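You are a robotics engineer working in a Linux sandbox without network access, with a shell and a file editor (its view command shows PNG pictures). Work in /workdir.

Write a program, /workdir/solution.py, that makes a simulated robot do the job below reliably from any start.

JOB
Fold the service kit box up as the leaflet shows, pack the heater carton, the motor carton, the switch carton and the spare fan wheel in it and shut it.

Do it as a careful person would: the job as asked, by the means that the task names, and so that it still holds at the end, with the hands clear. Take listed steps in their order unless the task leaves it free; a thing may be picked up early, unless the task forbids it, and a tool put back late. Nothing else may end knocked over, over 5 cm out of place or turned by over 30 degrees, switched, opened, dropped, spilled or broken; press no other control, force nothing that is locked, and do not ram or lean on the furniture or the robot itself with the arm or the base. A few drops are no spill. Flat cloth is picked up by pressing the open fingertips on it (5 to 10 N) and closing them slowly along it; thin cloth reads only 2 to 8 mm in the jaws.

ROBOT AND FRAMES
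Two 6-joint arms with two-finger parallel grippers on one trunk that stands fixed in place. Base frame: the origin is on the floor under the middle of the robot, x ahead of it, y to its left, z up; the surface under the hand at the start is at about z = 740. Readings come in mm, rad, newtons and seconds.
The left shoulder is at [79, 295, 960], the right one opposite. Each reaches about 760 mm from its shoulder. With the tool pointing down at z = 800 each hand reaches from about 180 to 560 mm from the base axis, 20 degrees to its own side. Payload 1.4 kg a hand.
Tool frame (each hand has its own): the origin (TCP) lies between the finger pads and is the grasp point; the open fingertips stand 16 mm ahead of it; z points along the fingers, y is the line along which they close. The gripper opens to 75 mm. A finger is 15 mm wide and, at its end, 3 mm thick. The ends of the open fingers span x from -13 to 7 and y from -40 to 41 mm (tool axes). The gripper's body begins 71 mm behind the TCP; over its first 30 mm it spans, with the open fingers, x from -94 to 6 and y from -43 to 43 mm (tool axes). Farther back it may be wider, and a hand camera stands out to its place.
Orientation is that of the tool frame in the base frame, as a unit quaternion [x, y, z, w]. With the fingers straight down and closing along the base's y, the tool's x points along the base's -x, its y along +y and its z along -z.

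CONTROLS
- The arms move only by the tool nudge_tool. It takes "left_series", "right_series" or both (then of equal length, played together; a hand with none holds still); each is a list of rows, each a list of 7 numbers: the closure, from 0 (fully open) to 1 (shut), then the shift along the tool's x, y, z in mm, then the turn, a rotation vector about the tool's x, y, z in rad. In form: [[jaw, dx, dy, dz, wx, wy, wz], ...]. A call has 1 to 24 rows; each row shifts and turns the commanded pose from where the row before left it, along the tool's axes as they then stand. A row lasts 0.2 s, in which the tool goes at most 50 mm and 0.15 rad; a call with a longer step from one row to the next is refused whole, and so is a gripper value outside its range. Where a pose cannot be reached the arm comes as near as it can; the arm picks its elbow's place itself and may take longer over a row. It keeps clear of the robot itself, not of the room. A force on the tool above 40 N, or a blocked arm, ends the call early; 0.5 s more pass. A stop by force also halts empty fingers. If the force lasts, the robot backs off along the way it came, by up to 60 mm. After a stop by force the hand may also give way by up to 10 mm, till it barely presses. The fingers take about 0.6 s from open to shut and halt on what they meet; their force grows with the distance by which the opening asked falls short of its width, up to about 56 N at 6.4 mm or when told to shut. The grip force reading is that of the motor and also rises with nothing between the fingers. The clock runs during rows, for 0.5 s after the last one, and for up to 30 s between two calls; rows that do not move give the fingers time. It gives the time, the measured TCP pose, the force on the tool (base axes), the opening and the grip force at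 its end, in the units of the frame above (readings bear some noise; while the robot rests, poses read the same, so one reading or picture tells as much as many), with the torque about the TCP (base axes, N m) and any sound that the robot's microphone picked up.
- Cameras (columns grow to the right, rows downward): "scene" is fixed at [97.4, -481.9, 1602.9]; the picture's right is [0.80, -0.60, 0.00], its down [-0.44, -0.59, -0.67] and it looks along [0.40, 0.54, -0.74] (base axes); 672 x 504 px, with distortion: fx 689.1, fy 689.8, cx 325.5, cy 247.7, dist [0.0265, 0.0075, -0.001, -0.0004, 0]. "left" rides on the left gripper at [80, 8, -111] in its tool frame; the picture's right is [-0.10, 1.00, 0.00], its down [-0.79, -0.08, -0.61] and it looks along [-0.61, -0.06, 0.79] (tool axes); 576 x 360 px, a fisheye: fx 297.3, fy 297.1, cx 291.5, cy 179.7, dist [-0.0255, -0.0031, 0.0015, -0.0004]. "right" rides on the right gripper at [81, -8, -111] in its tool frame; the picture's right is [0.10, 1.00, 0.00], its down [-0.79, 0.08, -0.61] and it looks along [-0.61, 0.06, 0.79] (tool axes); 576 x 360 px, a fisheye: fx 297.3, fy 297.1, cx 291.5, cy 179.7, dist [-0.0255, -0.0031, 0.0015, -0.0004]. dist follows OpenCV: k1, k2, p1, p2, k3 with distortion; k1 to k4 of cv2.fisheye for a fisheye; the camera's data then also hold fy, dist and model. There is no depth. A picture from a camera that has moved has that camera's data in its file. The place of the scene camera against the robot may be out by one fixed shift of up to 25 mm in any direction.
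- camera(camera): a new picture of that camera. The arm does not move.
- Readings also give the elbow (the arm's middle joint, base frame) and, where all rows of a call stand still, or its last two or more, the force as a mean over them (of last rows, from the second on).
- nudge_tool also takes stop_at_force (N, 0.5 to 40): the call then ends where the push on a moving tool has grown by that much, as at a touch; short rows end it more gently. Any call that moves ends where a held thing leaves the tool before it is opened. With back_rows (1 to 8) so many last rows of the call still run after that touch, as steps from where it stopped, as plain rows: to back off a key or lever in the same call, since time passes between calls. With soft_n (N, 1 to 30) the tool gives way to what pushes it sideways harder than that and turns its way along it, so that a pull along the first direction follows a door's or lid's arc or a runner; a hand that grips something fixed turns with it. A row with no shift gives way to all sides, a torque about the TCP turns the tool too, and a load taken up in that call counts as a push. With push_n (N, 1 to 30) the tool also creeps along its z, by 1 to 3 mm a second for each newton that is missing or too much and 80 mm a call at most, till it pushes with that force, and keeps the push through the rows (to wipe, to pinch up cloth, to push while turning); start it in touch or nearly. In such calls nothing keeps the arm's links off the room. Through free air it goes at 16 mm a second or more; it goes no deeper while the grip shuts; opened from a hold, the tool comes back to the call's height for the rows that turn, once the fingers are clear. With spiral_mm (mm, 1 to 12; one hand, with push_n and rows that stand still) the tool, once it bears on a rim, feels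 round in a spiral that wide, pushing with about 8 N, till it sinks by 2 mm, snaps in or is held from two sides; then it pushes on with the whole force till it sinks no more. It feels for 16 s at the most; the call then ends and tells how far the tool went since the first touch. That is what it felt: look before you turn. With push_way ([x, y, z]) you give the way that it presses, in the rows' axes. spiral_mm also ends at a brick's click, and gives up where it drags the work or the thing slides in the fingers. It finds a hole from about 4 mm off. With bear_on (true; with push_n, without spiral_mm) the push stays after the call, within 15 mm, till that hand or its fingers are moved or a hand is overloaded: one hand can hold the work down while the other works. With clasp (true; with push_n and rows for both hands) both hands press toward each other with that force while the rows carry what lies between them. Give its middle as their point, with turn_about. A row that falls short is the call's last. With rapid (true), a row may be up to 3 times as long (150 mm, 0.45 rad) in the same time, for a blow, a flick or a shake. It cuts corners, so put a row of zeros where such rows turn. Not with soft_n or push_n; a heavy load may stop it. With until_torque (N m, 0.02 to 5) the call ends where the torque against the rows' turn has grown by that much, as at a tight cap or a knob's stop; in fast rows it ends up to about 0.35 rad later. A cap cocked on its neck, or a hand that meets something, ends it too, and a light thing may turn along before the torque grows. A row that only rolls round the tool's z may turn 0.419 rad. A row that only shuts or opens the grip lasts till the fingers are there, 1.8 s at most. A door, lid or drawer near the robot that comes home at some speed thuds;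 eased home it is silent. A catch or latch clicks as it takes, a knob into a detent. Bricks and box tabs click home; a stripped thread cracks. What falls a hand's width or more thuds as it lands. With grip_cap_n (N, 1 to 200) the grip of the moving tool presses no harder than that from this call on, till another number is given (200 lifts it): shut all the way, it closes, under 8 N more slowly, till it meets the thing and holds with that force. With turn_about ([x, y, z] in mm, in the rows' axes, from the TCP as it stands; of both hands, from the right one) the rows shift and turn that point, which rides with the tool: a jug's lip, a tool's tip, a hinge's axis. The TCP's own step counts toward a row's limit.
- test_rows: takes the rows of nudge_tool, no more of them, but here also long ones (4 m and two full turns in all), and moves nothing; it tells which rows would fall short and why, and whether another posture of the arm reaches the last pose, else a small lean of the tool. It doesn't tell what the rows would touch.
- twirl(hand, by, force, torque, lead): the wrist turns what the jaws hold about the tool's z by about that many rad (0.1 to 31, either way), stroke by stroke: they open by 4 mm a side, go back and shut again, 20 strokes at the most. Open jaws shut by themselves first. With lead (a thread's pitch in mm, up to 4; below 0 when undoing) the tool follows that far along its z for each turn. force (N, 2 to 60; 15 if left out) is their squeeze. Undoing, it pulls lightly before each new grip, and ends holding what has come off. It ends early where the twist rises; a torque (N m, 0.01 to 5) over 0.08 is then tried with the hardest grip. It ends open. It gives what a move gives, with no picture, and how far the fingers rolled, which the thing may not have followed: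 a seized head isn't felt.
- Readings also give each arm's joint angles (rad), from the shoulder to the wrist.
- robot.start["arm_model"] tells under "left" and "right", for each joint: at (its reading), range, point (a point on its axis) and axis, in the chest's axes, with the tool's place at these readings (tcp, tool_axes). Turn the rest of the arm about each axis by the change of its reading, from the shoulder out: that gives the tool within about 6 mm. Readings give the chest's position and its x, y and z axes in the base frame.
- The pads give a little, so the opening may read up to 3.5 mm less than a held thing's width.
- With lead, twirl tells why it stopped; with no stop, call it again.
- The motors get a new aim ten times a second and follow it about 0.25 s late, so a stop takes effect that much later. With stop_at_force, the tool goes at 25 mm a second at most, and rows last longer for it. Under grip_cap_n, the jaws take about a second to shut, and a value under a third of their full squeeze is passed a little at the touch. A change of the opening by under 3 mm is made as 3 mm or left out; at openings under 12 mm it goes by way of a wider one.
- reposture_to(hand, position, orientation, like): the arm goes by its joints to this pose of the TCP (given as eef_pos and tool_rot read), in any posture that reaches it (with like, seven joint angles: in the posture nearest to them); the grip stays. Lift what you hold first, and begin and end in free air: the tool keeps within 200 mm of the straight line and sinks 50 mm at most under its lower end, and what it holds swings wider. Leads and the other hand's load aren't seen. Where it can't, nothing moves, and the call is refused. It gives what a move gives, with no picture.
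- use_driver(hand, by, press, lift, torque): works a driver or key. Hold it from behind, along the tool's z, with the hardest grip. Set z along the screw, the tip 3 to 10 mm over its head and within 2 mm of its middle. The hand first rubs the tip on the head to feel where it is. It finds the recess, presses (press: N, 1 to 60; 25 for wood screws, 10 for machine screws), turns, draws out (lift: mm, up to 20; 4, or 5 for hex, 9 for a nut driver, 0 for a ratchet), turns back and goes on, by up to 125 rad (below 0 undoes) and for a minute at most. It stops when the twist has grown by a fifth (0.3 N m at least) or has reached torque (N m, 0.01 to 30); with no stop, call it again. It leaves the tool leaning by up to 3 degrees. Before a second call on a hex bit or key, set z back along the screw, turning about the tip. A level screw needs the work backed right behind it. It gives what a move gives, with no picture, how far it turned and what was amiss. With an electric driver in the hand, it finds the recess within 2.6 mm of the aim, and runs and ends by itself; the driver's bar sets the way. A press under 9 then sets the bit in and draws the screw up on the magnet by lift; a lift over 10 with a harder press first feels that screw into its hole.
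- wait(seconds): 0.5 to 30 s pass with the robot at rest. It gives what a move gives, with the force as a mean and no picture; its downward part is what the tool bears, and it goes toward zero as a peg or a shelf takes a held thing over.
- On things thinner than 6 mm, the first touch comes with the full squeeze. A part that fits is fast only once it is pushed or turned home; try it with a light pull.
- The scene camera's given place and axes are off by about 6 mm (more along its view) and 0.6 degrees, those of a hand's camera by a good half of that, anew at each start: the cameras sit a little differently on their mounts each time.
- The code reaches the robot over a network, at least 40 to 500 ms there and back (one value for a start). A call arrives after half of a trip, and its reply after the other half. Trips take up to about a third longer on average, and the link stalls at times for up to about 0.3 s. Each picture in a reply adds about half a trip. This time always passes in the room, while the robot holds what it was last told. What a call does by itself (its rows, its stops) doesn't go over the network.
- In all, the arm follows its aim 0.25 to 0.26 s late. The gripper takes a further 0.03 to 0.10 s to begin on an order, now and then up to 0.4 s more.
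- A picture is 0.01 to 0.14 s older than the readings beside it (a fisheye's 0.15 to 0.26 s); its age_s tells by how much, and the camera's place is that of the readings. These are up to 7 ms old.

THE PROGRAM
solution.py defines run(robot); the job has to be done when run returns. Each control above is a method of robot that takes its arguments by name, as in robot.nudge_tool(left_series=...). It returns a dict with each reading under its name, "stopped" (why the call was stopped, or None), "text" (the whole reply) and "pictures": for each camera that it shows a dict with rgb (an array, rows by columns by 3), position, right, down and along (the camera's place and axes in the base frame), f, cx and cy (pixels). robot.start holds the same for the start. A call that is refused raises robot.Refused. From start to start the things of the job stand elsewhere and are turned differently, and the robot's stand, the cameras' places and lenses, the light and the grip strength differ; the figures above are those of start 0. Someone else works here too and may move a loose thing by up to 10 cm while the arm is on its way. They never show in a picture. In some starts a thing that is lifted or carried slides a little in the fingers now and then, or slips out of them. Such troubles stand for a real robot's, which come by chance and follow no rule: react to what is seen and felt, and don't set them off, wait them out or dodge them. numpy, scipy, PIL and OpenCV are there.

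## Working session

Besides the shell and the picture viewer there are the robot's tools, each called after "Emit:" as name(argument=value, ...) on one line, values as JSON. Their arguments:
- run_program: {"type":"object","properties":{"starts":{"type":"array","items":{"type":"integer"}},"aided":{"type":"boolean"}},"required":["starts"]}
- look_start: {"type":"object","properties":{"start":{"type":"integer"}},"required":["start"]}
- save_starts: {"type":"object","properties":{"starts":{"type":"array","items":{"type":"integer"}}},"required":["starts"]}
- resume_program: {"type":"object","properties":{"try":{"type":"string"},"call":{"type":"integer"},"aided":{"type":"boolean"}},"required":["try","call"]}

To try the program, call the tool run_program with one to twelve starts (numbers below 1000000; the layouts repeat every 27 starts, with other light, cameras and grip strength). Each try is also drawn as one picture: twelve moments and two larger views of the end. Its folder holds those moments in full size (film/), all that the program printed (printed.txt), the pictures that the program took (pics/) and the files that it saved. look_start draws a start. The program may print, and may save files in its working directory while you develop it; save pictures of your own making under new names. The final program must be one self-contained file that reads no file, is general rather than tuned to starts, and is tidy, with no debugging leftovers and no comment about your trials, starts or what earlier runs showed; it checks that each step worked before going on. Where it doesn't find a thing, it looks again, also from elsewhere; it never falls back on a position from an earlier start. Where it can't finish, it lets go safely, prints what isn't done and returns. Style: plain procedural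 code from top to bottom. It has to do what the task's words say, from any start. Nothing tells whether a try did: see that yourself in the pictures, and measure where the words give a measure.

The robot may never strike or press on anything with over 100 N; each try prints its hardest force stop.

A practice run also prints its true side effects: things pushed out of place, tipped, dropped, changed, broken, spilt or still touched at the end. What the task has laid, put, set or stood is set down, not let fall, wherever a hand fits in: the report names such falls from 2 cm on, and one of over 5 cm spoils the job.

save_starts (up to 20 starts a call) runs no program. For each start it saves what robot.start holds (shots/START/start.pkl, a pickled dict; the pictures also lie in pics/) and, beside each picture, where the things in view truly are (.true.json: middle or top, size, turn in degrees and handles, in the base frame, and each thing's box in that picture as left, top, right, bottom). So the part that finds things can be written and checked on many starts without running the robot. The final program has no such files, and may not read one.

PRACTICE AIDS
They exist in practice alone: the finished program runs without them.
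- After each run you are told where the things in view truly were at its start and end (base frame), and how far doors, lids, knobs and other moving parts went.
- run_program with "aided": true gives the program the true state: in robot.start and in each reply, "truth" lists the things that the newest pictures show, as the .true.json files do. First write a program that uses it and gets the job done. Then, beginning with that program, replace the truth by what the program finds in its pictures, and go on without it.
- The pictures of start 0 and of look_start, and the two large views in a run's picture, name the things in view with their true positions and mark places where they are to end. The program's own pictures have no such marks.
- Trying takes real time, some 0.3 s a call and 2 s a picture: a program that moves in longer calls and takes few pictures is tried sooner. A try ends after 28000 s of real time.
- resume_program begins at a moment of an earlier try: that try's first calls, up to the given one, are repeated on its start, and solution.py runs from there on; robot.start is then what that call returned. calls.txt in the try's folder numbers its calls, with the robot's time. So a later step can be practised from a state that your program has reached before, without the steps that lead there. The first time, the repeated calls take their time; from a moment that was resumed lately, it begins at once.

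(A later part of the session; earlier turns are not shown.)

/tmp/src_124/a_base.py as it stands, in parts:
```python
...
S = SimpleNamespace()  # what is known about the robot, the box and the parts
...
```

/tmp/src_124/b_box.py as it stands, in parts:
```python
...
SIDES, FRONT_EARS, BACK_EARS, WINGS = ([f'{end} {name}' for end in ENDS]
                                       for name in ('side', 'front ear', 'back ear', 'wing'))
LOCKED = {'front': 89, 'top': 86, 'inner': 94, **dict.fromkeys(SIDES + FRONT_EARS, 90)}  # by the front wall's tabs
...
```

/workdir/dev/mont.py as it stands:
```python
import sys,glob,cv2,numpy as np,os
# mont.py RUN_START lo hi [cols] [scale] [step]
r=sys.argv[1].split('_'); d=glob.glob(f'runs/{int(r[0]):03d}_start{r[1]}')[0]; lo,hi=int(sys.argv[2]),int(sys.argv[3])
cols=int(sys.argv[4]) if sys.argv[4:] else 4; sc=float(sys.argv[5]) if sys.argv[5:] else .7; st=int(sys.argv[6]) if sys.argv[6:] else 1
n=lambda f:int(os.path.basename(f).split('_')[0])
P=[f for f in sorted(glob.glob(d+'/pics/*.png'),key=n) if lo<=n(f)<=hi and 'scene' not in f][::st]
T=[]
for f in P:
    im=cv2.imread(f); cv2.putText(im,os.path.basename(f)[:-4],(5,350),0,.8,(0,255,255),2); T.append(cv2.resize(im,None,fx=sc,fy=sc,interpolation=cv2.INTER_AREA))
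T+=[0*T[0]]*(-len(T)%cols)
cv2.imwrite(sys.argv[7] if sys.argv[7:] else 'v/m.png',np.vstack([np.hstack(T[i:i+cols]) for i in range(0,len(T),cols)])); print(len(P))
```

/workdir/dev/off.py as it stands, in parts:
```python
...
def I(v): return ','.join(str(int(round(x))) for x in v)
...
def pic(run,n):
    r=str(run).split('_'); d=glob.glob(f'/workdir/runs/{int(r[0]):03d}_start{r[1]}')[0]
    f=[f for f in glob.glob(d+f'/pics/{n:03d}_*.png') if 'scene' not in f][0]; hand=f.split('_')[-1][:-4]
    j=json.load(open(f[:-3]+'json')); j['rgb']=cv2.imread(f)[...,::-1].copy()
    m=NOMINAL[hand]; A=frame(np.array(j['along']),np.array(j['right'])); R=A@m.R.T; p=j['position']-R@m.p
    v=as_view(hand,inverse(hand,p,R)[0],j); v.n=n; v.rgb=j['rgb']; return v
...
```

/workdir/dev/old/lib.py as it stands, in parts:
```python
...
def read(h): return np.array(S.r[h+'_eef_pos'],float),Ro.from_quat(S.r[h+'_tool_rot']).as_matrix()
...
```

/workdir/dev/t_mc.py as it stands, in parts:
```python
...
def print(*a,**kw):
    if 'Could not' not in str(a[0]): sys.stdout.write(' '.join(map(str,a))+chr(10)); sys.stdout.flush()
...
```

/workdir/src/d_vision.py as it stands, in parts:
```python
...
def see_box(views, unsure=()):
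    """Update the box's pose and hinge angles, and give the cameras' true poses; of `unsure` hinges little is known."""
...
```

```bash
cd /workdir; cat src/e_fold.py
```

```text
# ---------------------------------------------------------------- trying, checking and trying again

def withdraw(hand):
    """Let go of whatever the hand holds or presses and go home."""
    if S.carried and S.carried[0] == hand:
        set_down(hand)
    if np.linalg.norm(S.aim[hand].p - home(hand).p) > 1:
        here = actual(hand)._replace(width=opening(hand) + 20 * (opening(hand) > .8))
        go(hand, [here, here, eased(hand, clear_of(here, 55, 25), .08)], step=12)
        go_home(hand)


def back_off():
    for hand in 2 * sorted(HANDS, key=lambda hand: -actual(hand).p[2]):
        try:
            withdraw(hand)
        except Trouble as trouble:
            print(f'The {hand} hand is hindered: {trouble}')


def insist(task, done, act, tries, anyway=False):
    """Act until the task is seen to be done, and with `anyway` at least once. `act` is told how often it was tried."""
    for tried in range(tries):
        if not anyway and done():
            return
        try:
            act(tried)
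            anyway = False
        except Trouble as trouble:
            print(f'Could not {task} this time: {trouble}')
            back_off()
            if S.sightings:
                review(PANELS)
    if not done():
        raise GiveUp(task)


def work_on_box(task, done, act, anyway=False, end=0):
    """Insist on a task at the working place. After a miss, an `end` of the box is brought toward easy reach."""
    def attempt(tried):
        if S.place is not None:
            centre_box(np.add(S.place, (14 * end * (tried > 0), 0, 0)), 9 if tried else 24)
        act(tried)

    insist(task, done, attempt, 6, anyway)


def fold_to(name, least, how, wanted=0):
    """Work on a panel until it stays at `least`, or at a little less after each further try.
    One try is made in any case if it falls short of `wanted`."""
    limits = itertools.chain([least], itertools.count(least, -2))
    work_on_box(f'fold the {name}', lambda: S.angles[name] >= next(limits), lambda tried: how(name, tried),
                anyway=S.angles[name] < wanted, end=np.sign(PANELS[name].hinge[0]))
    S.creased[name] = least


# ---------------------------------------------------------------- holding the blank down and moving it

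# Where both arms reach the box well: how far ahead, how far from the lid hand, and how far the lid is turned to it.
FOLDING, TIPPING, SHUTTING = (400, 35, 82), (408, 30, 82), (400, 45, 92)
# Where the free hand may press on the floor panel while the other one works.
TRAY_SPOTS = [(0, -35), (-40, -35), (40, -35)]
ROLL_SPOTS = [(0, 25), (0, 10), (-30, 25), (30, 25), (-30, 45), (0, 45)]
IRON_SPOTS = [(0, 45), (-30, 45), (30, 45), (0, 20)]  # near the lid, or the push on a wing would swing the box round


def hold_aim(hand, spot, shape, press=None, lift=0):
    p = in_box([*spot, CARD], np.eye(3)).p
    R = pointing(hand, p, *shape)
    return Aim(p + UP * (lift + 4 * np.hypot(*R[:2, 2])), R, 0, press and press * unit(.2 * R[:, 2] - UP))


def swept(option):
    aims = [clear_of(aim) for aim in option.aims] + [aim for aim in option.aims if aim.force is not None]
    return np.vstack([arm_balls(option.hand, *command(option.hand, aim)) for aim in aims])


def with_hold(options, spots, skip=0):
    """Choose one of the options, and press the blank down with the other hand where it is not in the way."""
    lying = [name for name, (R, _) in folded(S.angles).items() if R[2, 2] > cos(12)]
    shapes = list(itertools.product((10, 25, 40), (-40, -20, 0, 20, 40), (0, -55, 55, -105, 105)))
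    holds, pairs = {}, []
    for hand in {other(work.hand) for work in options[:30]}:
        found = ranked(((hand, [hold_aim(hand, spot, shape, lift=75), hold_aim(hand, spot, shape, 20)],
                         (shape[0] + abs(shape[1])) / 900 + rank / 200, (spot, shape))
                        for rank, spot in enumerate(spots) for shape in shapes), lying, gap=8)
        holds[hand] = [(hold, swept(hold._replace(aims=hold.aims[1:]))) for hold in found]
    for work in options[:30]:
        balls, scored = swept(work), []
        for hold, held in holds[other(work.hand)]:
            gap = min(70, apart(balls, held))
            score = min(work.score, hold.score, (gap - 15) / 100) + .2 * (work.score + hold.score + gap / 300)
            scored.append((score, hold, work))
        pairs += sorted(scored, key=lambda pair: -pair[0])[:1]
    pairs.sort(key=lambda pair: -pair[0])
    playable = list(itertools.islice((pair[1:] for pair in pairs[:15] if passable(*pair[1:])), skip + 1))
    if not playable:
        raise Trouble('the two arms do not get there together')
    hold, work = playable[-1]
    travel(hold.hand, hold.aims[0])
    go(hold.hand, [hold_aim(hold.hand, *hold.shape, lift=12)])
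    go(hold.hand, [hold_aim(hold.hand, *hold.shape), hold.aims[1]], step=5)
    return work


def finish(hand, unsure=()):
    """Take the working hand and then the holding hand away, and see how the box stands."""
    go_home(hand)
    holder = other(hand)
    if S.aim[holder].force is not None:
        go(holder, [clear_of(S.aim[holder]), clear_of(S.aim[holder], 75)], step=15)
    review(unsure)


def upright(name, lean, flip):
    """Fingers down and closing across the hinge of a panel, leaning along that hinge."""
    return turn(PANELS[name].out, lean) @ frame(-UP, flip * hinge_axis(name))


def on_hinge(name, offset):
    return PANELS[name].hinge + offset * abs(hinge_axis(name))


def wall_aim(pose, angle, name, offset, R, width, lift=0):
    """Fingers astride a side; they go deeper while it is still free to lean out and slip from them."""
    p = on_hinge(name, offset) + 30 * cos(angle) * PANELS[name].out + UP * (lift + (30 if S.latched else 18))
    return in_box(p, R, width, pose=pose)


def offset_to(goal):
    return np.r_[goal[:2] - S.pose[:2], wrap(goal[2] - S.pose[2])]


def shift_box(goal, tried):
    """Take the box by a standing side and slide it to the goal, or as far toward it as the arm allows."""
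    walls, width = [name for name in SIDES if S.angles[name] > 45], 32 if S.latched else 56
    shapes = [(name, offset, upright(name, lean, flip), abs(lean) / 300) for name in walls
              for offset in (-20, 20) for lean in (-20, 0, 20) for flip in (1, -1)]

    def plan(share, name, *grip):
        start = wall_aim(S.pose, S.angles[name], name, *grip, width)
        end = wall_aim(S.pose + share * offset_to(goal), 90, name, *grip, width, 3)
        return [clear_of(start, back=65), start, end, clear_of(end, back=65)]

    _, hand, aims, (share, *grip) = choose(ranked(
        (hand, plan(share, *shape[:3]), shape[3] + (1 - share) / 2, (share, *shape[:3]))
        for hand in HANDS for shape in shapes for share in (1, .6, .3)), tried // 2)
    travel(hand, aims[0])
    look(hand)
    aims, way = plan(share, *grip), share * offset_to(goal)
    go(hand, aims[:2], step=12)
    set_jaws(hand, 0, grip_cap_n=200)
    if not 1 < opening(hand) < 8:
        raise Trouble('the side is not between the fingers')
    go(hand, [wall_aim(S.pose + way * k, 90, *grip, 0, 3) for k in np.linspace(0, 1, 5)[1:]], step=12, spin=.08)
    end = aims[2]._replace(width=0)
    go(hand, [end._replace(p=end.p + (end.p - actual(hand).p) * (.8, .8, 0))])
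    S.pose = S.pose + way
    set_jaws(hand, width)
    go(hand, aims[3:], step=12)
    finish(hand, walls)


def work_pose(place):
    return np.multiply(place, (1., S.mirror, -S.mirror))


def centre_box(place, tolerance):
    goal, tolerances = work_pose(place), itertools.count(tolerance, 3)
    insist('bring the box in front of the robot', lambda: abs(offset_to(goal) * (1, 1, 3)).max() < next(tolerances),
           lambda tried: shift_box(goal, tried), 6)


def work_at(place, tolerance):
    S.place = place
    centre_box(place, tolerance)


# ---------------------------------------------------------------- raising a panel from the table

def scoop_aim(name, offset, R, inside, tilt, span, press=0, lift=0, width=None, share=0, pull=0):
    """One fingertip on the card, `inside` from the crease, the other `span` farther out; tilted about the first."""
    out, T = PANELS[name].out, turn(hinge_axis(name), tilt)
    inner = on_hinge(name, offset) + UP * (CARD / 2 + lift + 6 * abs(R[2, 0])) - out * inside
    R = T @ R
    force = press * unit(.45 * R[:, 2] * (tilt > 10) - UP) - pull * out if press else None
    across = T @ out * span
    return in_box(inner + across / 2, R, span if width is None else width, force, inner + across * share)


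def scoop_options(name, offsets, hands, tilts=(48, 42, 36)):
    length, candidates = PANELS[name].length, []
    for hand, offset, lean, flip, tilt in itertools.product(hands, offsets, range(-30, 31, 6), (1, -1), tilts):
        shape = name, offset, upright(name, lean, flip)
        aims = [scoop_aim(*shape, 10, 0, length + 17, lift=70), scoop_aim(*shape, 0, -3, length, 20),
                scoop_aim(*shape, 0, tilt, length, 16)]
        candidates.append((hand, aims, abs(lean) / 400 + (48 - tilt) / 120, (shape, tilt)))
    return ranked(candidates, [name], depth=41, gap=6)


def ratchet(option, goal, strokes=8):
    """Pinch a panel between its crease and its edge and tilt it up, stroke by stroke, until it stays at `goal`.
    From so near, the fingers tell better than the camera how far it has come."""
    hand, (shape, tilt) = option.hand, option.shape
    name, length = shape[0], PANELS[shape[0]].length

    def aim(*place, **more):
        return scoop_aim(*shape, *place, **more)

    travel(hand, option.aims[0])
    look(hand)
    go(hand, [aim(10, 0, length + 17, lift=20)], step=15)
    angle = max(0, S.angles[name])
    for _ in range(strokes):
        span = length * cos(angle + 3) + CARD * sin(angle)
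        go(hand, [aim(8, -3, span + 17, lift=8), aim(8, -3, span + 17), aim(8, -3, span + 17, 20, share=.35)], step=5)
        if angle < 10:
            width, pull = length - 5, 5
            go(hand, [aim(8 - 2 * k, -3, length + 8 - 2 * k, 20, width=length + 9 - 2.8 * k, share=.35)
                      for k in range(5)], step=2, grip_cap_n=200)
        else:
            width, pull = 0, 0
            go(hand, [aim(2, -3, span + 2, 19, width=0, share=.2)] * 6, step=4, grip_cap_n=15)
            span = opening(hand)
        go(hand, [aim(0, 6, span, 20, width=width, pull=pull), aim(0, .55 * tilt, span, 19, width=width, pull=pull),
                  aim(0, tilt, span, 16, width=width)], step=4, spin=.045)
        span = opening(hand)
        if span < 1.5 or S.reply[hand + '_finger_force'] < 3.5:
            angle += 2  # the edge has slipped from the finger
        else:
            angle = 62 if span < 20 else .68 * (tilt + angle) - 10.5
        wide = min(length + 17, span + 45)
        go(hand, [aim(0, tilt - 20, span, 8, width=width), aim(0, tilt - 20, span, 2, width=span + 4),
                  aim(5, tilt - 22, wide, lift=6), aim(8, 0, wide, lift=14)], step=8, spin=.07)
        S.angles[name] = angle
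        if angle >= goal:
            break
        look(hand)
    go(hand, [clear_of(S.aim[hand], 65)], step=15)
    finish(hand, [name])


# ---------------------------------------------------------------- pushing a raised panel over

def crease_torque(name, angle):
    """What it takes to bend a crease that far, in N mm."""
    length = np.ptp(PANELS[name].outline @ hinge_axis(name)[:2])
    return 2.3 * length * np.radians(min(angle, .35 * angle + 10.4))


def push_aim(name, angles, spot, R, push=0, gap=0, fingers=SHUT_FINGERS):
    """Shut fingers against the outer face of a panel, with their tips at the blank's point `spot`."""
    axes, shift = folded(bent(angles))[name]
    points = np.array([*spot[:2], 0]) + fingers @ R.T @ axes
    points = points[outside(points[:, :2], PANELS[name].outline) < .5]
    touch = points[points[:, 2].argmax()]
    p = np.maximum(shift + axes @ [*spot[:2], -touch[2] - gap], (-np.inf, -np.inf, CARD))
    return in_box(p, R, 0, axes[:, 2] * push if push else None, shift + axes @ [*touch[:2], 0])


def one_finger(R, direction):
    """The shut fingers' surface without the back of the finger that lies toward `direction`."""
    keep = SHUT_FINGERS[:, 1] * (R[:, 1] @ direction) < 0
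    return SHUT_FINGERS * np.c_[np.ones(len(keep)), keep, np.ones(len(keep))]


def push_shapes(spot, facing, weight):
    """Ways for either hand to point down at a spot: hand, tool axes, penalty. Tool x should lie toward `facing`."""
    p = in_box(spot, np.eye(3)).p
    for hand, lean, side, roll in itertools.product(HANDS, (0, 12, 24), (-15, 0, 15), (0, -50, 50, -100, 100)):
        R = to_box(Aim(p, pointing(hand, p, lean, side, roll))).R
        yield hand, R, (lean + abs(side)) / 200 + weight * (1 - R[:, 0] @ facing)


def push(plan, shapes, spots, tried, expected, steady=False, **clearance):
    """Hold the blank at one of `spots` and play a plan, which gives the ways in, along and out for a shape.
    Then see whether the hinges stand at the `expected` angles."""
    def outline(shape):
        way_in, arc, way_out = plan(*shape)
        return [*way_in[:2], arc[0], arc[len(arc) * 5 // 9], arc[-1], way_out[0]]

    options = ranked(((hand, outline(shape), penalty, shape) for hand, shape, penalty in shapes), **clearance)
    _, hand, aims, shape = with_hold(options, spots, tried)
    travel(hand, aims[0])
    look(hand)
    way_in, arc, way_out = plan(*shape)
    go(hand, way_in, step=12)
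    lead = 0
    for first in range(0, len(arc), 2):
        lead = follow(hand, arc[first:first + 2], lead * steady, step=8, spin=.08)
    follow(hand, arc[-1:], lead * steady, step=8)
    go(hand, way_out, step=12)
    S.angles.update(expected)
    finish(hand, list(expected))


def crease_side(name, tried):
    """Push a side far over, so that it springs back to nearly upright."""
    panel, far = PANELS[name], 132
    radius = panel.length - 16

    def plan(offset, R, weight):
        def aim(angle, *load):
            return push_aim(name, {name: angle}, on_hinge(name, offset) + panel.out * radius, R, *load)

        start = S.angles[name]
        arc = [aim(angle, .6 * crease_torque(name, angle) / np.interp(angle, [90, 115], [panel.length, radius])
                   * min(1, (angle - start) / (.35 * angle + 10.4)))
               for angle in np.linspace(start, far, int((far - start) / 12) + 2)]
        press = aim(150, 1)._replace(force=box_frame()[1] @ (-.2 * panel.out - UP) * weight)
        way_out = [press] * 6 + [aim(132, 4), aim(110, 1.5, 2), aim(88, 0, 12), clear_of(aim(88, 0, 12), 60)]
        return [clear_of(aim(start, 0, 12), 70), aim(start, 0, 12)], arc, way_out

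    shapes = [(hand, (offset, R, weight), penalty + (22 - weight) / 50)
              for offset in (-35, 0, 35) for weight in (22, 17)
              for hand, R, penalty in push_shapes(on_hinge(name, offset), -panel.out, .1)]
    across = -panel.out[0]
    spots = [(45 * across, 0), (45 * across, 45), (45 * across, -45), (30 * across, 93), (30 * across, -93)]
    push(plan, shapes, spots, tried, {name: 75}, steady=True)


def nudge_side(name, _):
    """Stand a side upright again after the work on its ears has let it sag."""
    spot = on_hinge(name, -35) + PANELS[name].out * 32

    def plan(R):
        start, end = (push_aim(name, {name: angle}, spot, R, 0, 12) for angle in (S.angles[name], 78))
        return [clear_of(start, 70), start], [push_aim(name, {name: 92}, spot, R, 3)], [end, clear_of(end, 70)]

    shapes = [(hand, (R,), penalty) for hand, R, penalty in push_shapes(spot, UP, 0)]
    push(plan, shapes, [(0, 25), (-30, 25), (30, 25), (0, 60), (0, 93)], 0, {name: S.angles[name] + 5})


def fold_ear(name, tried, far=145):
    """Swing an ear round, well past the right angle."""
    panel = PANELS[name]
    side = panel.parent

    def plan(R):
        def aim(angle, *load):
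            give = np.interp(angle, [0, 30, 90, 150], [0, 6, 0, -6]) * (S.angles['front'] < 60)
            return push_aim(name, {name: angle, side: S.angles[side] + give}, panel.hinge + panel.out * 42, R, *load)

        start = S.angles[name]
        arc = [aim(angle, crease_torque(name, angle) / 42)
               for angle in np.linspace(start, far, int((far - start) / 15) + 2)]
        way_out = [aim(far - 25), aim(far - 50, 0, 2), aim(80, 0, 8)]
        return [clear_of(aim(start, 0, 10), 75), aim(start, 0, 10)], arc, way_out + [clear_of(way_out[-1], 70)]

    corner = np.sign(panel.hinge) * (86.5, 65.5, 0)
    shapes = [(hand, (R,), penalty) for hand, R, penalty in push_shapes(corner, -np.sign(corner) * (.2, 1, 0), .15)]
    away = -panel.out[1]
    spots = [(0, 35 * away), (45, 35 * away), (-45, 35 * away), (0, 0)]
    if away > 0 or S.angles['front'] < 20:
        spots.insert(0, (0, 93 * away))
    push(plan, shapes, spots, tried, {name: 82, side: S.angles[side]})


def iron_wing(name, tried):
    """Lay a wing flat on the lid, so that it springs back to just over upright and slips into the tray."""
    panel, far = PANELS[name], 178
    axis = hinge_axis(name)

    def plan(offset, side, roll, most):
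        start = S.angles[name]

        def aim(angle, load=0, gap=0, back=0):
            lean = np.interp(angle, [70, 110, 150], [-5, most / 3, most] if abs(roll) < 50 else [10, .6 * most, most])
            R = turn(axis, lean) @ turn(panel.out, side) @ turn(UP, roll) @ frame(-UP, panel.out)
            radius = np.interp(angle, [70, 150, 178], [15, 17, 23])
            force = (crease_torque(name, angle) / np.interp(angle, [140, far], [panel.length, radius])
                     * min(1, (angle - start) / (.4 * angle + 8.4)))
            return push_aim(name, {name: angle, 'back': back, 'lid': 0}, on_hinge(name, offset) + panel.out * radius,
                            R, force * load, gap)

        first, last = aim(start, 0, 12, S.angles['back']), aim(95, 0, 14, 8)
        return ([clear_of(first, 65), first, aim(start, back=S.angles['back'] / 2), aim(start)],
                [aim(angle, 1) for angle in np.linspace(start, far, 9)],
                [aim(155, .5), aim(135, .3, 1), aim(115, .1, 4), last, clear_of(last, 60)])

    rolls = [(roll, most, abs(roll) / 300 + (32 - most) / 90) for roll in (-30, 0, 30) for most in (32, 28, 24)]
    rolls += [(roll, most, .03 + (50 - most) / 150) for roll in (-105, -90, 90, 105) for most in (50, 44)]
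    shapes = [(S.lid_hand, (offset, side, roll, most), abs(side) / 200 + penalty)
              for offset in (0, 14) for side in (-20, -10, 0, 10, 20) for roll, most, penalty in rolls]
    push(plan, shapes, IRON_SPOTS, tried, {name: 92, 'flap': S.angles['flap']}, ignore=(name, 'lid'), gap=5)


# ---------------------------------------------------------------- the front wall

SQUEEZES = 6, 6, 5, 4, 3, 7, 3, 0, 5, 0
ROLL_X = 58  # where along the wall the fingers work, so that the gripper's body comes to lie over the other tab

# Angles of the front wall, its top strip and the inner wall; the fingertip's reach along the inner wall; the tilt of
# the hand; its force inward and downward; and how far outside the front wall the other fingertip is, once it is open.
RAISE_WAY = ((4, 3, 40, 14, 45, 1, 0), (15, 5, 42, 15, 45, 1.4, -.7), (35, 8, 46, 18, 45, 2.9, .3),
             (55, 9, 48, 21, 45, 3.4, 1.8), (68, 11, 52, 24, 50, 2.6, 2.7, 8))
OVER_WAY = ((83, 9, 50, 36, 50, 3, 1.7, 0), (84, 11, 64, 37, 37, 2.2, 2.5, 0), (85, 12, 80, 36, 22, 1.4, 4.5, 0))
PRESS_WAY = ((86, 10, 92, 36, 12, 1, 8, 1), (87, 10, 98, 36, 8, 0, 14, 1), (88, 10, 104, 36, 4, 0, 20, 2),
             (89, 12, 111, 37, 0, 0, 23, 2), (89, 14, 118, 37, 0, 0, 26, 2))
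BARRED_ABOVE = 70, 60, 47, 43, 36  # a fingertip still higher than this after each press is held up by the ears


def roll_aim(R0, front, top, inner, reach, tilt, inward=0, down=0, gap=None):
    T, width = turn(EX, tilt), 0
    p = to_box(push_aim('inner', {'front': front, 'top': top, 'inner': inner}, (ROLL_X, -125 - reach), T @ R0,
                        fingers=SHUT_FINGERS if gap is None else one_finger(R0, -EY))).p
    if gap is not None:
        normal = np.array([0, sin(front), cos(front)])
        width = ((p - PANELS['front'].hinge) @ normal + CARD / 2 + gap) / (T @ EY @ normal)
    return in_box(p - T @ EY * width / 2, T @ R0, width, inward * EY - down * UP, p)


def tip_inner_wall(hand, R0, lead, shift):
    """Press the inner wall down over the ears. They bar its way unless the front wall is just short of upright."""
    def aim(way):
        aim = roll_aim(R0, *way)
        return aim._replace(p=aim.p + box_frame()[1] @ EY * shift)

    lead = trace(hand, [aim(way) for way in OVER_WAY for _ in range(2)], lead, step=6, spin=.08)
    for way, barred in zip(PRESS_WAY, BARRED_ABOVE):
        lead = follow(hand, [aim(way)] * 4, lead * (1, 1, 0), step=4, spin=.06)
        height = actual(hand).p[2] - TABLE
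        if not 36 < height < barred:
            break
    if height < 15:  # the fingertip has slid off the wall's edge, which would now brace against it
        go(hand, [aim((89, 20, 118, 37, 0, 0, 2, 2))] * 4, step=4)
    return height <= 36


def heel_aim(lean, height, width, press=0):
    """Fingers astride the doubled wall, leaning so far that the heel of the gripper bears on its top."""
    R, p = upright('inner', lean, -1), np.array([ROLL_X, -65, height])
    return in_box(p, R, width, -UP * press if press else None, p + R @ [-90, 0, -87])


def unroll_front_wall(tried):
    """Draw the front wall out flat again: once it has been rolled up in vain, it would jam on the ears."""
    def plan(R):
        way = [in_box([0, y, z], R, 0)
               for y, z in ((-30, 44), (-80, 44), (-100, 40), (-118, 32), (-138, 25), (-150, 14))]
        flat = in_box([0, -156, CARD], R, 0, -10 * UP)
        return [clear_of(way[0], 70), way[0]], way[1:] + [flat], [clear_of(flat), clear_of(flat, 80)]

    shapes = [(other(S.lid_hand), (turn(EX, tilt) @ upright('inner', lean, flip),), abs(lean) / 200 + tilt / 300)
              for tilt in (0, 15) for lean in (-20, -10, 0, 10, 20) for flip in (1, -1)]
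    push(plan, shapes, ROLL_SPOTS, tried, {'front': 15, 'top': 5, 'inner': 25}, steady=True)


def roll_front_wall(_):
    """Stand the front wall up, roll its inner half over the ears and press until the tabs click into the slots."""
    hand, R0 = other(S.lid_hand), upright('inner', 16, -1)

    def plan():
        front, top, inner = (S.angles[name] for name in ('front', 'top', 'inner'))
        touch = roll_aim(R0, front, top, min(inner, 18 + front), np.interp(front, [0, 40], [34, 18]), 45)
        start = in_box(to_box(touch).p - 18 * EY, to_box(touch).R, 0)
        return [clear_of(start, 60), start, touch] + [roll_aim(R0, *way) for way in RAISE_WAY if way[0] > 1.2 * front]

    work_on_box('draw the front wall out', lambda: sum(S.angles[name] for name in ('front', 'top', 'inner')) < 125,
                unroll_front_wall)
    outline = plan()[:2] + [roll_aim(R0, *way) for way in (RAISE_WAY[0], RAISE_WAY[3], OVER_WAY[0], PRESS_WAY[-1])]
    with_hold([Option(.2, hand, outline + [heel_aim(27, 17, 13, 27)], None)], ROLL_SPOTS)
    travel(hand, outline[0])
    look(hand)
    go(hand, plan()[:2], step=8)
    lead = trace(hand, plan()[2:], gain=.7, step=6, spin=.08, grip_cap_n=200)
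    S.angles.update(front=50, top=12, inner=50)  # where the wall springs back to if it does not lock
    if not any(tip_inner_wall(hand, R0, lead / 2, shift) for shift in (0, 3.5, -3.5, 7)):
        raise Trouble('the inner wall does not give way')
    go(hand, [roll_aim(R0, 90, 25, 133, 38, 0, 0, 6, 1)._replace(width=0)] * 7, step=4, spin=.06)
    S.angles.update(top=40, inner=70)
    if not 5 < opening(hand) < 20:
        raise Trouble('the inner wall did not come down')
    go(hand, [heel_aim(16, 22, 13)] * 3 + [heel_aim(27, 22, 13)] * 3, step=4, spin=.06)
    S.clicked = False
    for press in (14, 26):
        go(hand, [heel_aim(27, 17, 13, press)] * 5, step=4, spin=.06)
    for squeeze in SQUEEZES:  # a squeeze brings the tabs over their slots, and they drop in as it ends
        S.latched = S.clicked
        for width in (8 if S.latched else squeeze, 13):
            go(hand, [heel_aim(27, 17, width, 27)] * 5, step=4, spin=.06)
        if S.latched:
            break
    S.latched = S.clicked
    away = eased(hand, clear_of(heel_aim(16, 23, 30), 55, 15), .08)
    go(hand, [heel_aim(27, 23, 13), heel_aim(27, 23, 30), away], step=8)
    S.angles.update(LOCKED if S.latched else {})
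    finish(hand, ['front', 'top', 'inner'] + SIDES + FRONT_EARS)


# ---------------------------------------------------------------- the back wall

def tip_aim(offset, R0, angle, width, press=0):
    """The fingers round the front wall of the tray, which is tipped by `angle` about the back wall's crease."""
    T, crease = turn(EX, -angle), on_hinge('back', offset)
    return in_box(crease + T @ [0, -134.5, 24], T @ R0, width, -UP * press if press else None, crease)


def crease_back_wall(tried):
    """Fold the back wall by tipping the tray up onto it and down again, with the table holding the lid."""
    shapes = [(offset, upright('inner', lean, flip), abs(lean) / 500)
              for offset in (0, -45, 45) for lean in range(-32, 33, 8) for flip in (1, -1)]
    candidates = [(S.lid_hand, [clear_of(tip_aim(offset, R0, 0, 36), back=60), tip_aim(offset, R0, 0, 36),
                                tip_aim(offset, R0, 45, 9, 8), tip_aim(offset, R0, 88, 9, 8)],
                   penalty + abs(offset) / 1000, (offset, R0)) for offset, R0, penalty in shapes]
    _, hand, aims, grip = choose(ranked(candidates, ['front', 'top', 'inner'] + FRONT_EARS, gap=6), tried)
    travel(hand, aims[0])
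    look(hand)
    go(hand, [tip_aim(*grip, 0, 36)], step=12)
    set_jaws(hand, 0, 6, grip_cap_n=22)
    if not 5 < opening(hand) < 16:
        raise Trouble('the front wall is not between the fingers')
    go(hand, [tip_aim(*grip, angle, 0, min(8, angle / 4)) for angle in (*range(11, 89, 11), 88)], step=12, spin=.09)
    go(hand, [tip_aim(*grip, angle, 0, 3) for angle in (*range(77, -1, -11), 0)], step=12, spin=.09)
    go(hand, [tip_aim(*grip, 0, width) for width in (0, 20, 36)] + [clear_of(tip_aim(*grip, 0, 36), back=60)], step=12)
    S.angles['back'] = 35
    finish(hand, ['back'])


def flatten_lid(tried):
    """Press the lid down onto the table again, where its wings and its flap can be pinched up."""
    def plan(R):
        def aim(back, press=0, lift=0):
            axes, shift = folded(bent({'back': back, 'lid': 0}))['lid']
            return in_box(shift + axes @ [0, 140, CARD + lift], R, 0, -axes[:, 2] * press if press else None)

        start = S.angles['back']
        arc = [aim(start * k, press) for k, press in ((.7, 2), (.4, 4), (.1, 6), (0, 14))]
        return [clear_of(aim(start, 0, 15), 70), aim(start, 0, 15)], arc, [aim(0), clear_of(aim(0), 80)]

    shapes = [(hand, (R,), penalty) for hand, R, penalty in push_shapes(np.array([0, 140, 0]), UP, 0)
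              if hand == S.lid_hand]
    push(plan, shapes, TRAY_SPOTS, tried, {'back': 10}, ignore=('lid', 'back'), gap=8)
```

```bash
cd /workdir; ls runs/128_start162/pics/*.png | wc -l; ls runs/128_start162/pics/*.png | sed 's/.*\///' | sort -n | tail -45 | tr '\n' ' '; python3 dev/mont.py 128_162 1030 1300 5 .6
```

```text
166
871_right.png 876_left.png 883_left.png 888_left.png 890_right.png 894_left.png 897_left.png 904_left.png 913_left.png 918_left.png 920_right.png 924_right.png 927_right.png 934_right.png 942_right.png 947_left.png 949_right.png 953_right.png 956_right.png 964_right.png 972_right.png 977_left.png 979_right.png 983_left.png 990_right.png 996_right.png 1010_left.png 1032_left.png 1034_right.png 1038_left.png 1052_left.png 1073_left.png 1075_right.png 1080_left.png 1095_left.png 1116_left.png 1118_right.png 1122_left.png 1137_left.png 1159_left.png 1161_right.png 1165_left.png 1181_left.png 1191_left.png 1193_right.png 18
```

View /workdir/v/m.png

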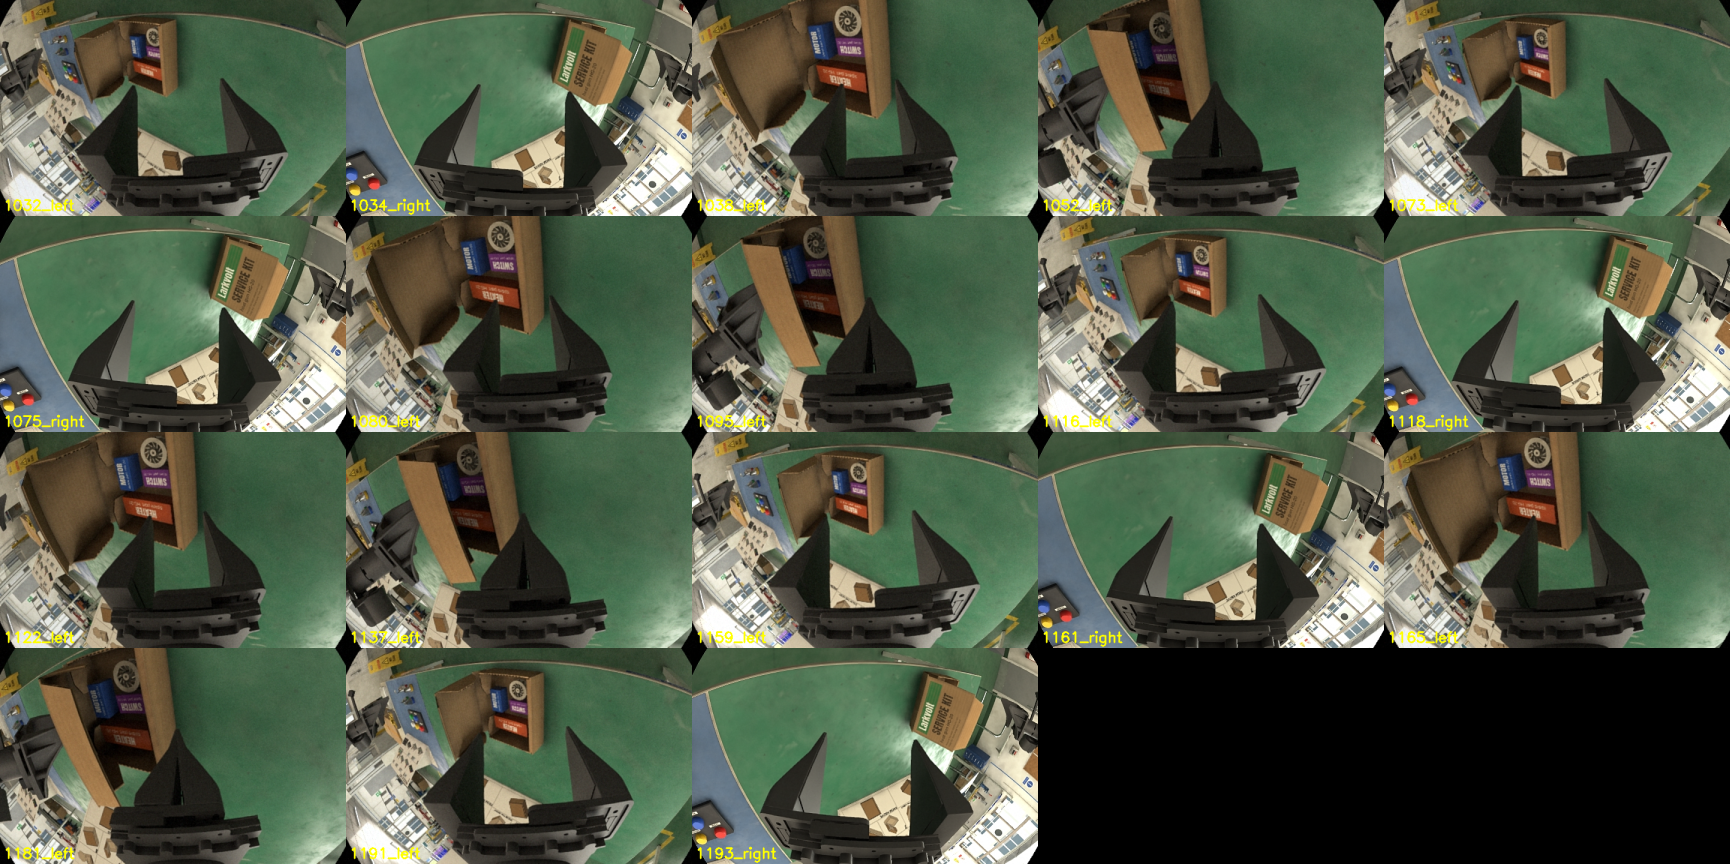

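```bash
cd /workdir; python3 - <<'EOF'
import glob,cv2,numpy as np,os
n=lambda f:int(os.path.basename(f).split('_')[0])
def P(s): return sorted(glob.glob(f'runs/128_start{s}/pics/*.png'),key=n)
F=[f for f in P(162) if n(f) in (977,983,1010,1032,1052,1181)]+[P(s)[-3] for s in (171,186,167)]
T=[]
for f in F:
    im=cv2.imread(f); cv2.putText(im,f[14:17]+' '+os.path.basename(f)[:-4],(5,350),0,.8,(0,255,255),2); T.append(im)
cv2.imwrite('v/m.png',np.vstack([np.hstack(T[i:i+3]) for i in range(0,9,3)]))
EOF
cat > /tmp/t7.py <<'EOF'
exec(open('/workdir/dev/off.py').read())
S.latched=True; S.mirror=1; S.pose=np.array([402.,50,-92]); S.angles.update(LOCKED); S.angles.update({'near wing':99,'far wing':99,'flap':60,'back':3.6,'near back ear':95,'far back ear':93}); S.usual_errors=S.errors
for ns,uns in (((977,979),['back']),((1032,1034),['back','lid']),((1073,1075),['back','lid']),((1116,1118),['back','lid']),((1159,1161),['back','lid']),((1191,1193),['back','lid'])):
    if ns[0]>1000: S.angles.update(back=55,lid=45,flap=55)
    see_box([pic('128_162',n) for n in ns],uns+WINGS+BACK_EARS); print(ns,I(S.pose),round(S.trust,1),{k:round(v) for k,v in S.angles.items() if k not in LOCKED})
EOF
python3 /tmp/t7.py; ls runs/128_start162/film; awk '$1>=915 && $1<=965' runs/128_start162/calls.txt | tr '\n' ';'
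```

```text
(977, 979) 399,45,-95 2.7 {'floor': 0, 'back': 3, 'lid': 0, 'flap': 58, 'near back ear': 90, 'near wing': 97, 'far back ear': 98, 'far wing': 100}
(1032, 1034) 395,57,-95 0.4 {'floor': 0, 'back': 58, 'lid': 37, 'flap': 56, 'near back ear': 90, 'near wing': 96, 'far back ear': 90, 'far wing': 98}
(1073, 1075) 393,66,-96 0.2 {'floor': 0, 'back': 50, 'lid': 49, 'flap': 55, 'near back ear': 90, 'near wing': 95, 'far back ear': 90, 'far wing': 97}
(1116, 1118) 394,80,-95 0.2 {'floor': 0, 'back': 52, 'lid': 50, 'flap': 55, 'near back ear': 89, 'near wing': 89, 'far back ear': 91, 'far wing': 95}
(1159, 1161) 396,93,-95 0.2 {'floor': 0, 'back': 52, 'lid': 52, 'flap': 57, 'near back ear': 90, 'near wing': 96, 'far back ear': 91, 'far wing': 95}
(1191, 1193) 399,106,-95 0.2 {'floor': 0, 'back': 53, 'lid': 51, 'flap': 54, 'near back ear': 93, 'near wing': 96, 'far back ear': 95, 'far wing': 96}
00_0s.png
01_48s.png
02_120s.png
03_206s.png
04_329s.png
05_514s.png
06_792s.png
07_976s.png
08_1201s.png
09_1485s.png
10_2030s.png
11_2335s.png
915 1955.7 s nudge_tool;916 1957.0 s nudge_tool;917 1958.1 s nudge_tool;918 1958.5 s test_rows;919 1961.4 s nudge_tool;920 1962.7 s wait;921 1963.1 s camera;922 1965.9 s nudge_tool;923 1968.7 s nudge_tool;924 1973.0 s nudge_tool;925 1978.1 s nudge_tool;926 1979.5 s wait;927 1979.8 s camera;928 1980.9 s test_rows;929 1983.3 s nudge_tool;930 1986.2 s nudge_tool;931 1991.9 s nudge_tool;932 1994.0 s nudge_tool;933 1995.9 s nudge_tool;934 1997.7 s nudge_tool;935 1999.4 s nudge_tool;936 2001.1 s nudge_tool;937 2002.6 s nudge_tool;938 2006.2 s nudge_tool;939 2007.5 s nudge_tool;940 2008.8 s wait;941 2009.2 s camera;942 2011.1 s nudge_tool;943 2013.3 s nudge_tool;944 2015.2 s nudge_tool;945 2017.1 s nudge_tool;946 2018.3 s nudge_tool;947 2020.2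 s nudge_tool;948 2022.1 s nudge_tool;949 2024.0 s nudge_tool;950 2025.7 s nudge_tool;951 2029.5 s nudge_tool;952 2031.1 s nudge_tool;953 2036.7 s nudge_tool;954 2038.2 s nudge_tool;955 2041.3 s nudge_tool;956 2042.8 s nudge_tool;957 2043.9 s reposture_to;958 2045.9 s nudge_tool;959 2047.9 s nudge_tool;960 2048.9 s reposture_to;961 2050.3 s wait;962 2050.6 s camera;963 2052.2 s wait;964 2052.6 s camera;965 2057.2 s test_rows;
```

View /workdir/v/m.png

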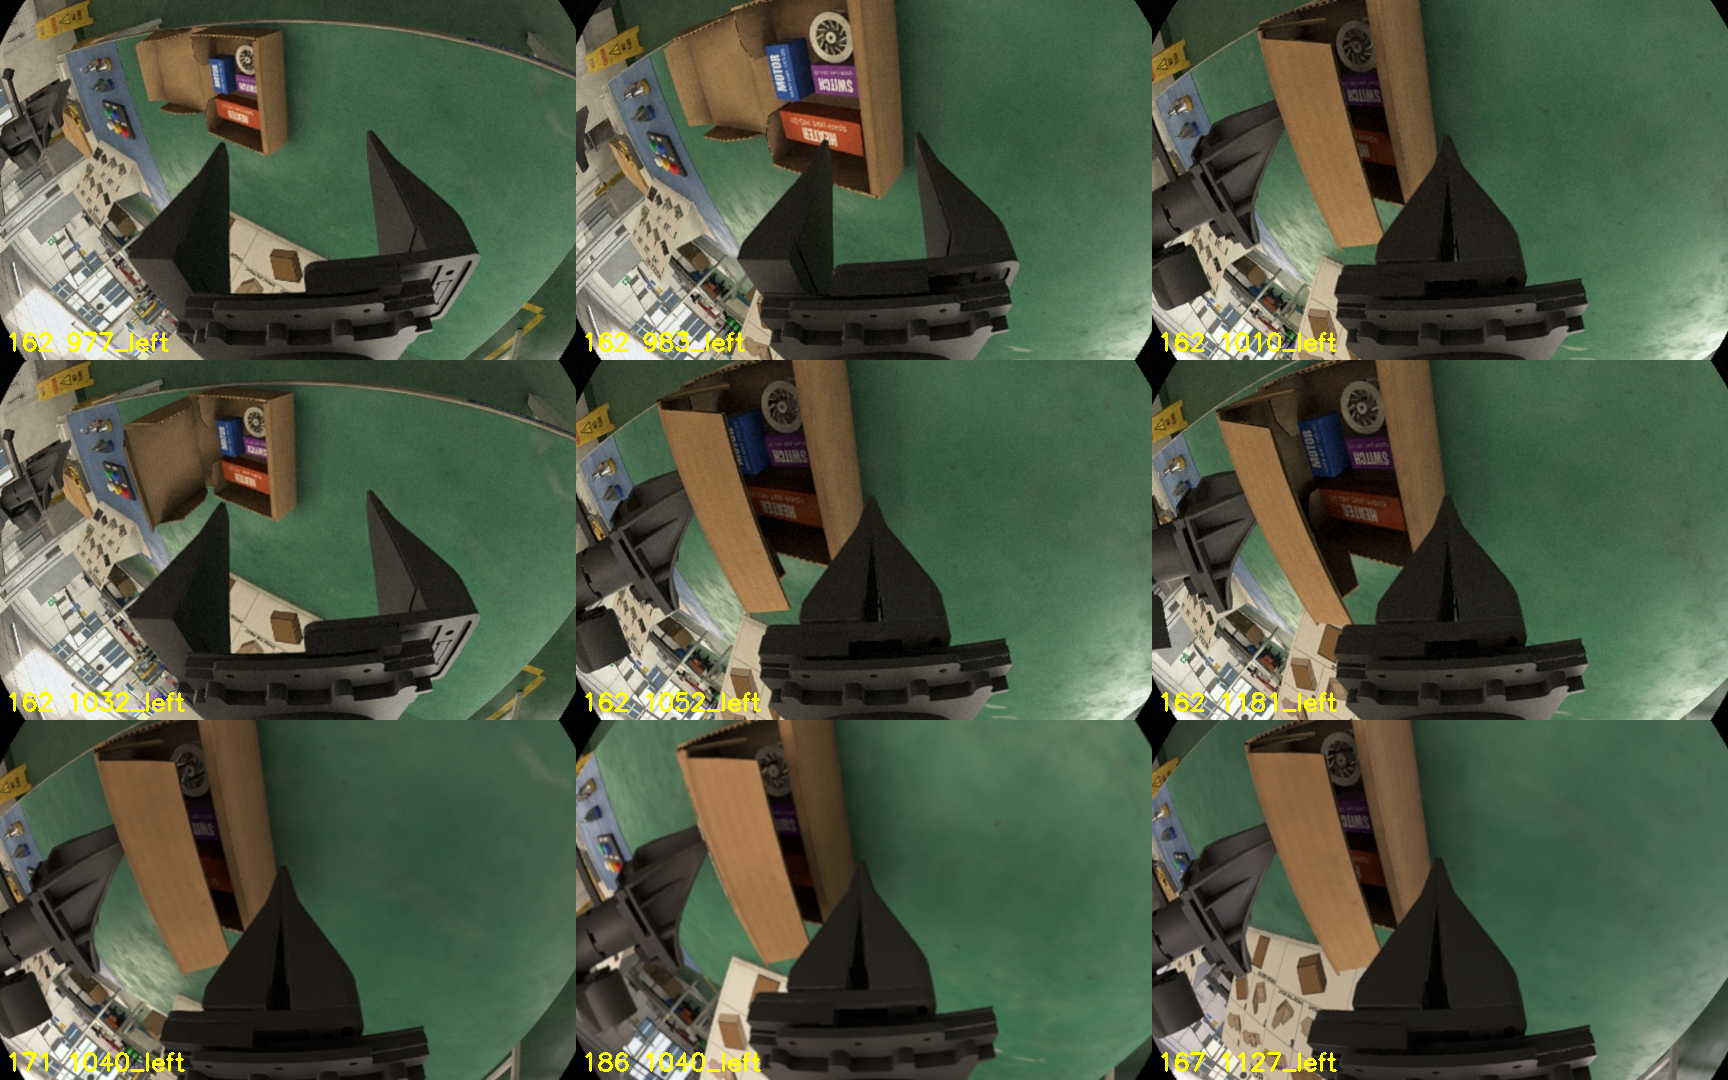

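```bash
cd /workdir; ls runs/128_start183/pics/*.png | sed 's/.*\///' | sort -n | tail -62 | tr '\n' ' '; python3 dev/mont.py 128_183 950 1045 4 .7
```

```text
892_left.png 894_right.png 898_right.png 901_right.png 908_right.png 917_right.png 922_left.png 924_right.png 928_left.png 931_left.png 937_left.png 939_right.png 942_left.png 945_left.png 951_right.png 954_right.png 960_right.png 963_left.png 966_left.png 972_right.png 975_right.png 982_left.png 986_left.png 992_left.png 994_right.png 997_left.png 1000_left.png 1006_right.png 1009_right.png 1017_left.png 1020_left.png 1026_left.png 1028_right.png 1031_left.png 1034_left.png 1040_right.png 1043_right.png 1049_left.png 1059_left.png 1062_left.png 1068_left.png 1070_right.png 1073_left.png 1076_left.png 1082_right.png 1085_right.png 1094_left.png 1097_left.png 1103_left.png 1105_right.png 1108_left.png 1111_left.png 1117_right.png 1120_right.png 1130_left.png 1133_left.png 1140_left.png 1142_right.png 1145_left.png 1148_left.png 1154_right.png 1157_right.png 23
```

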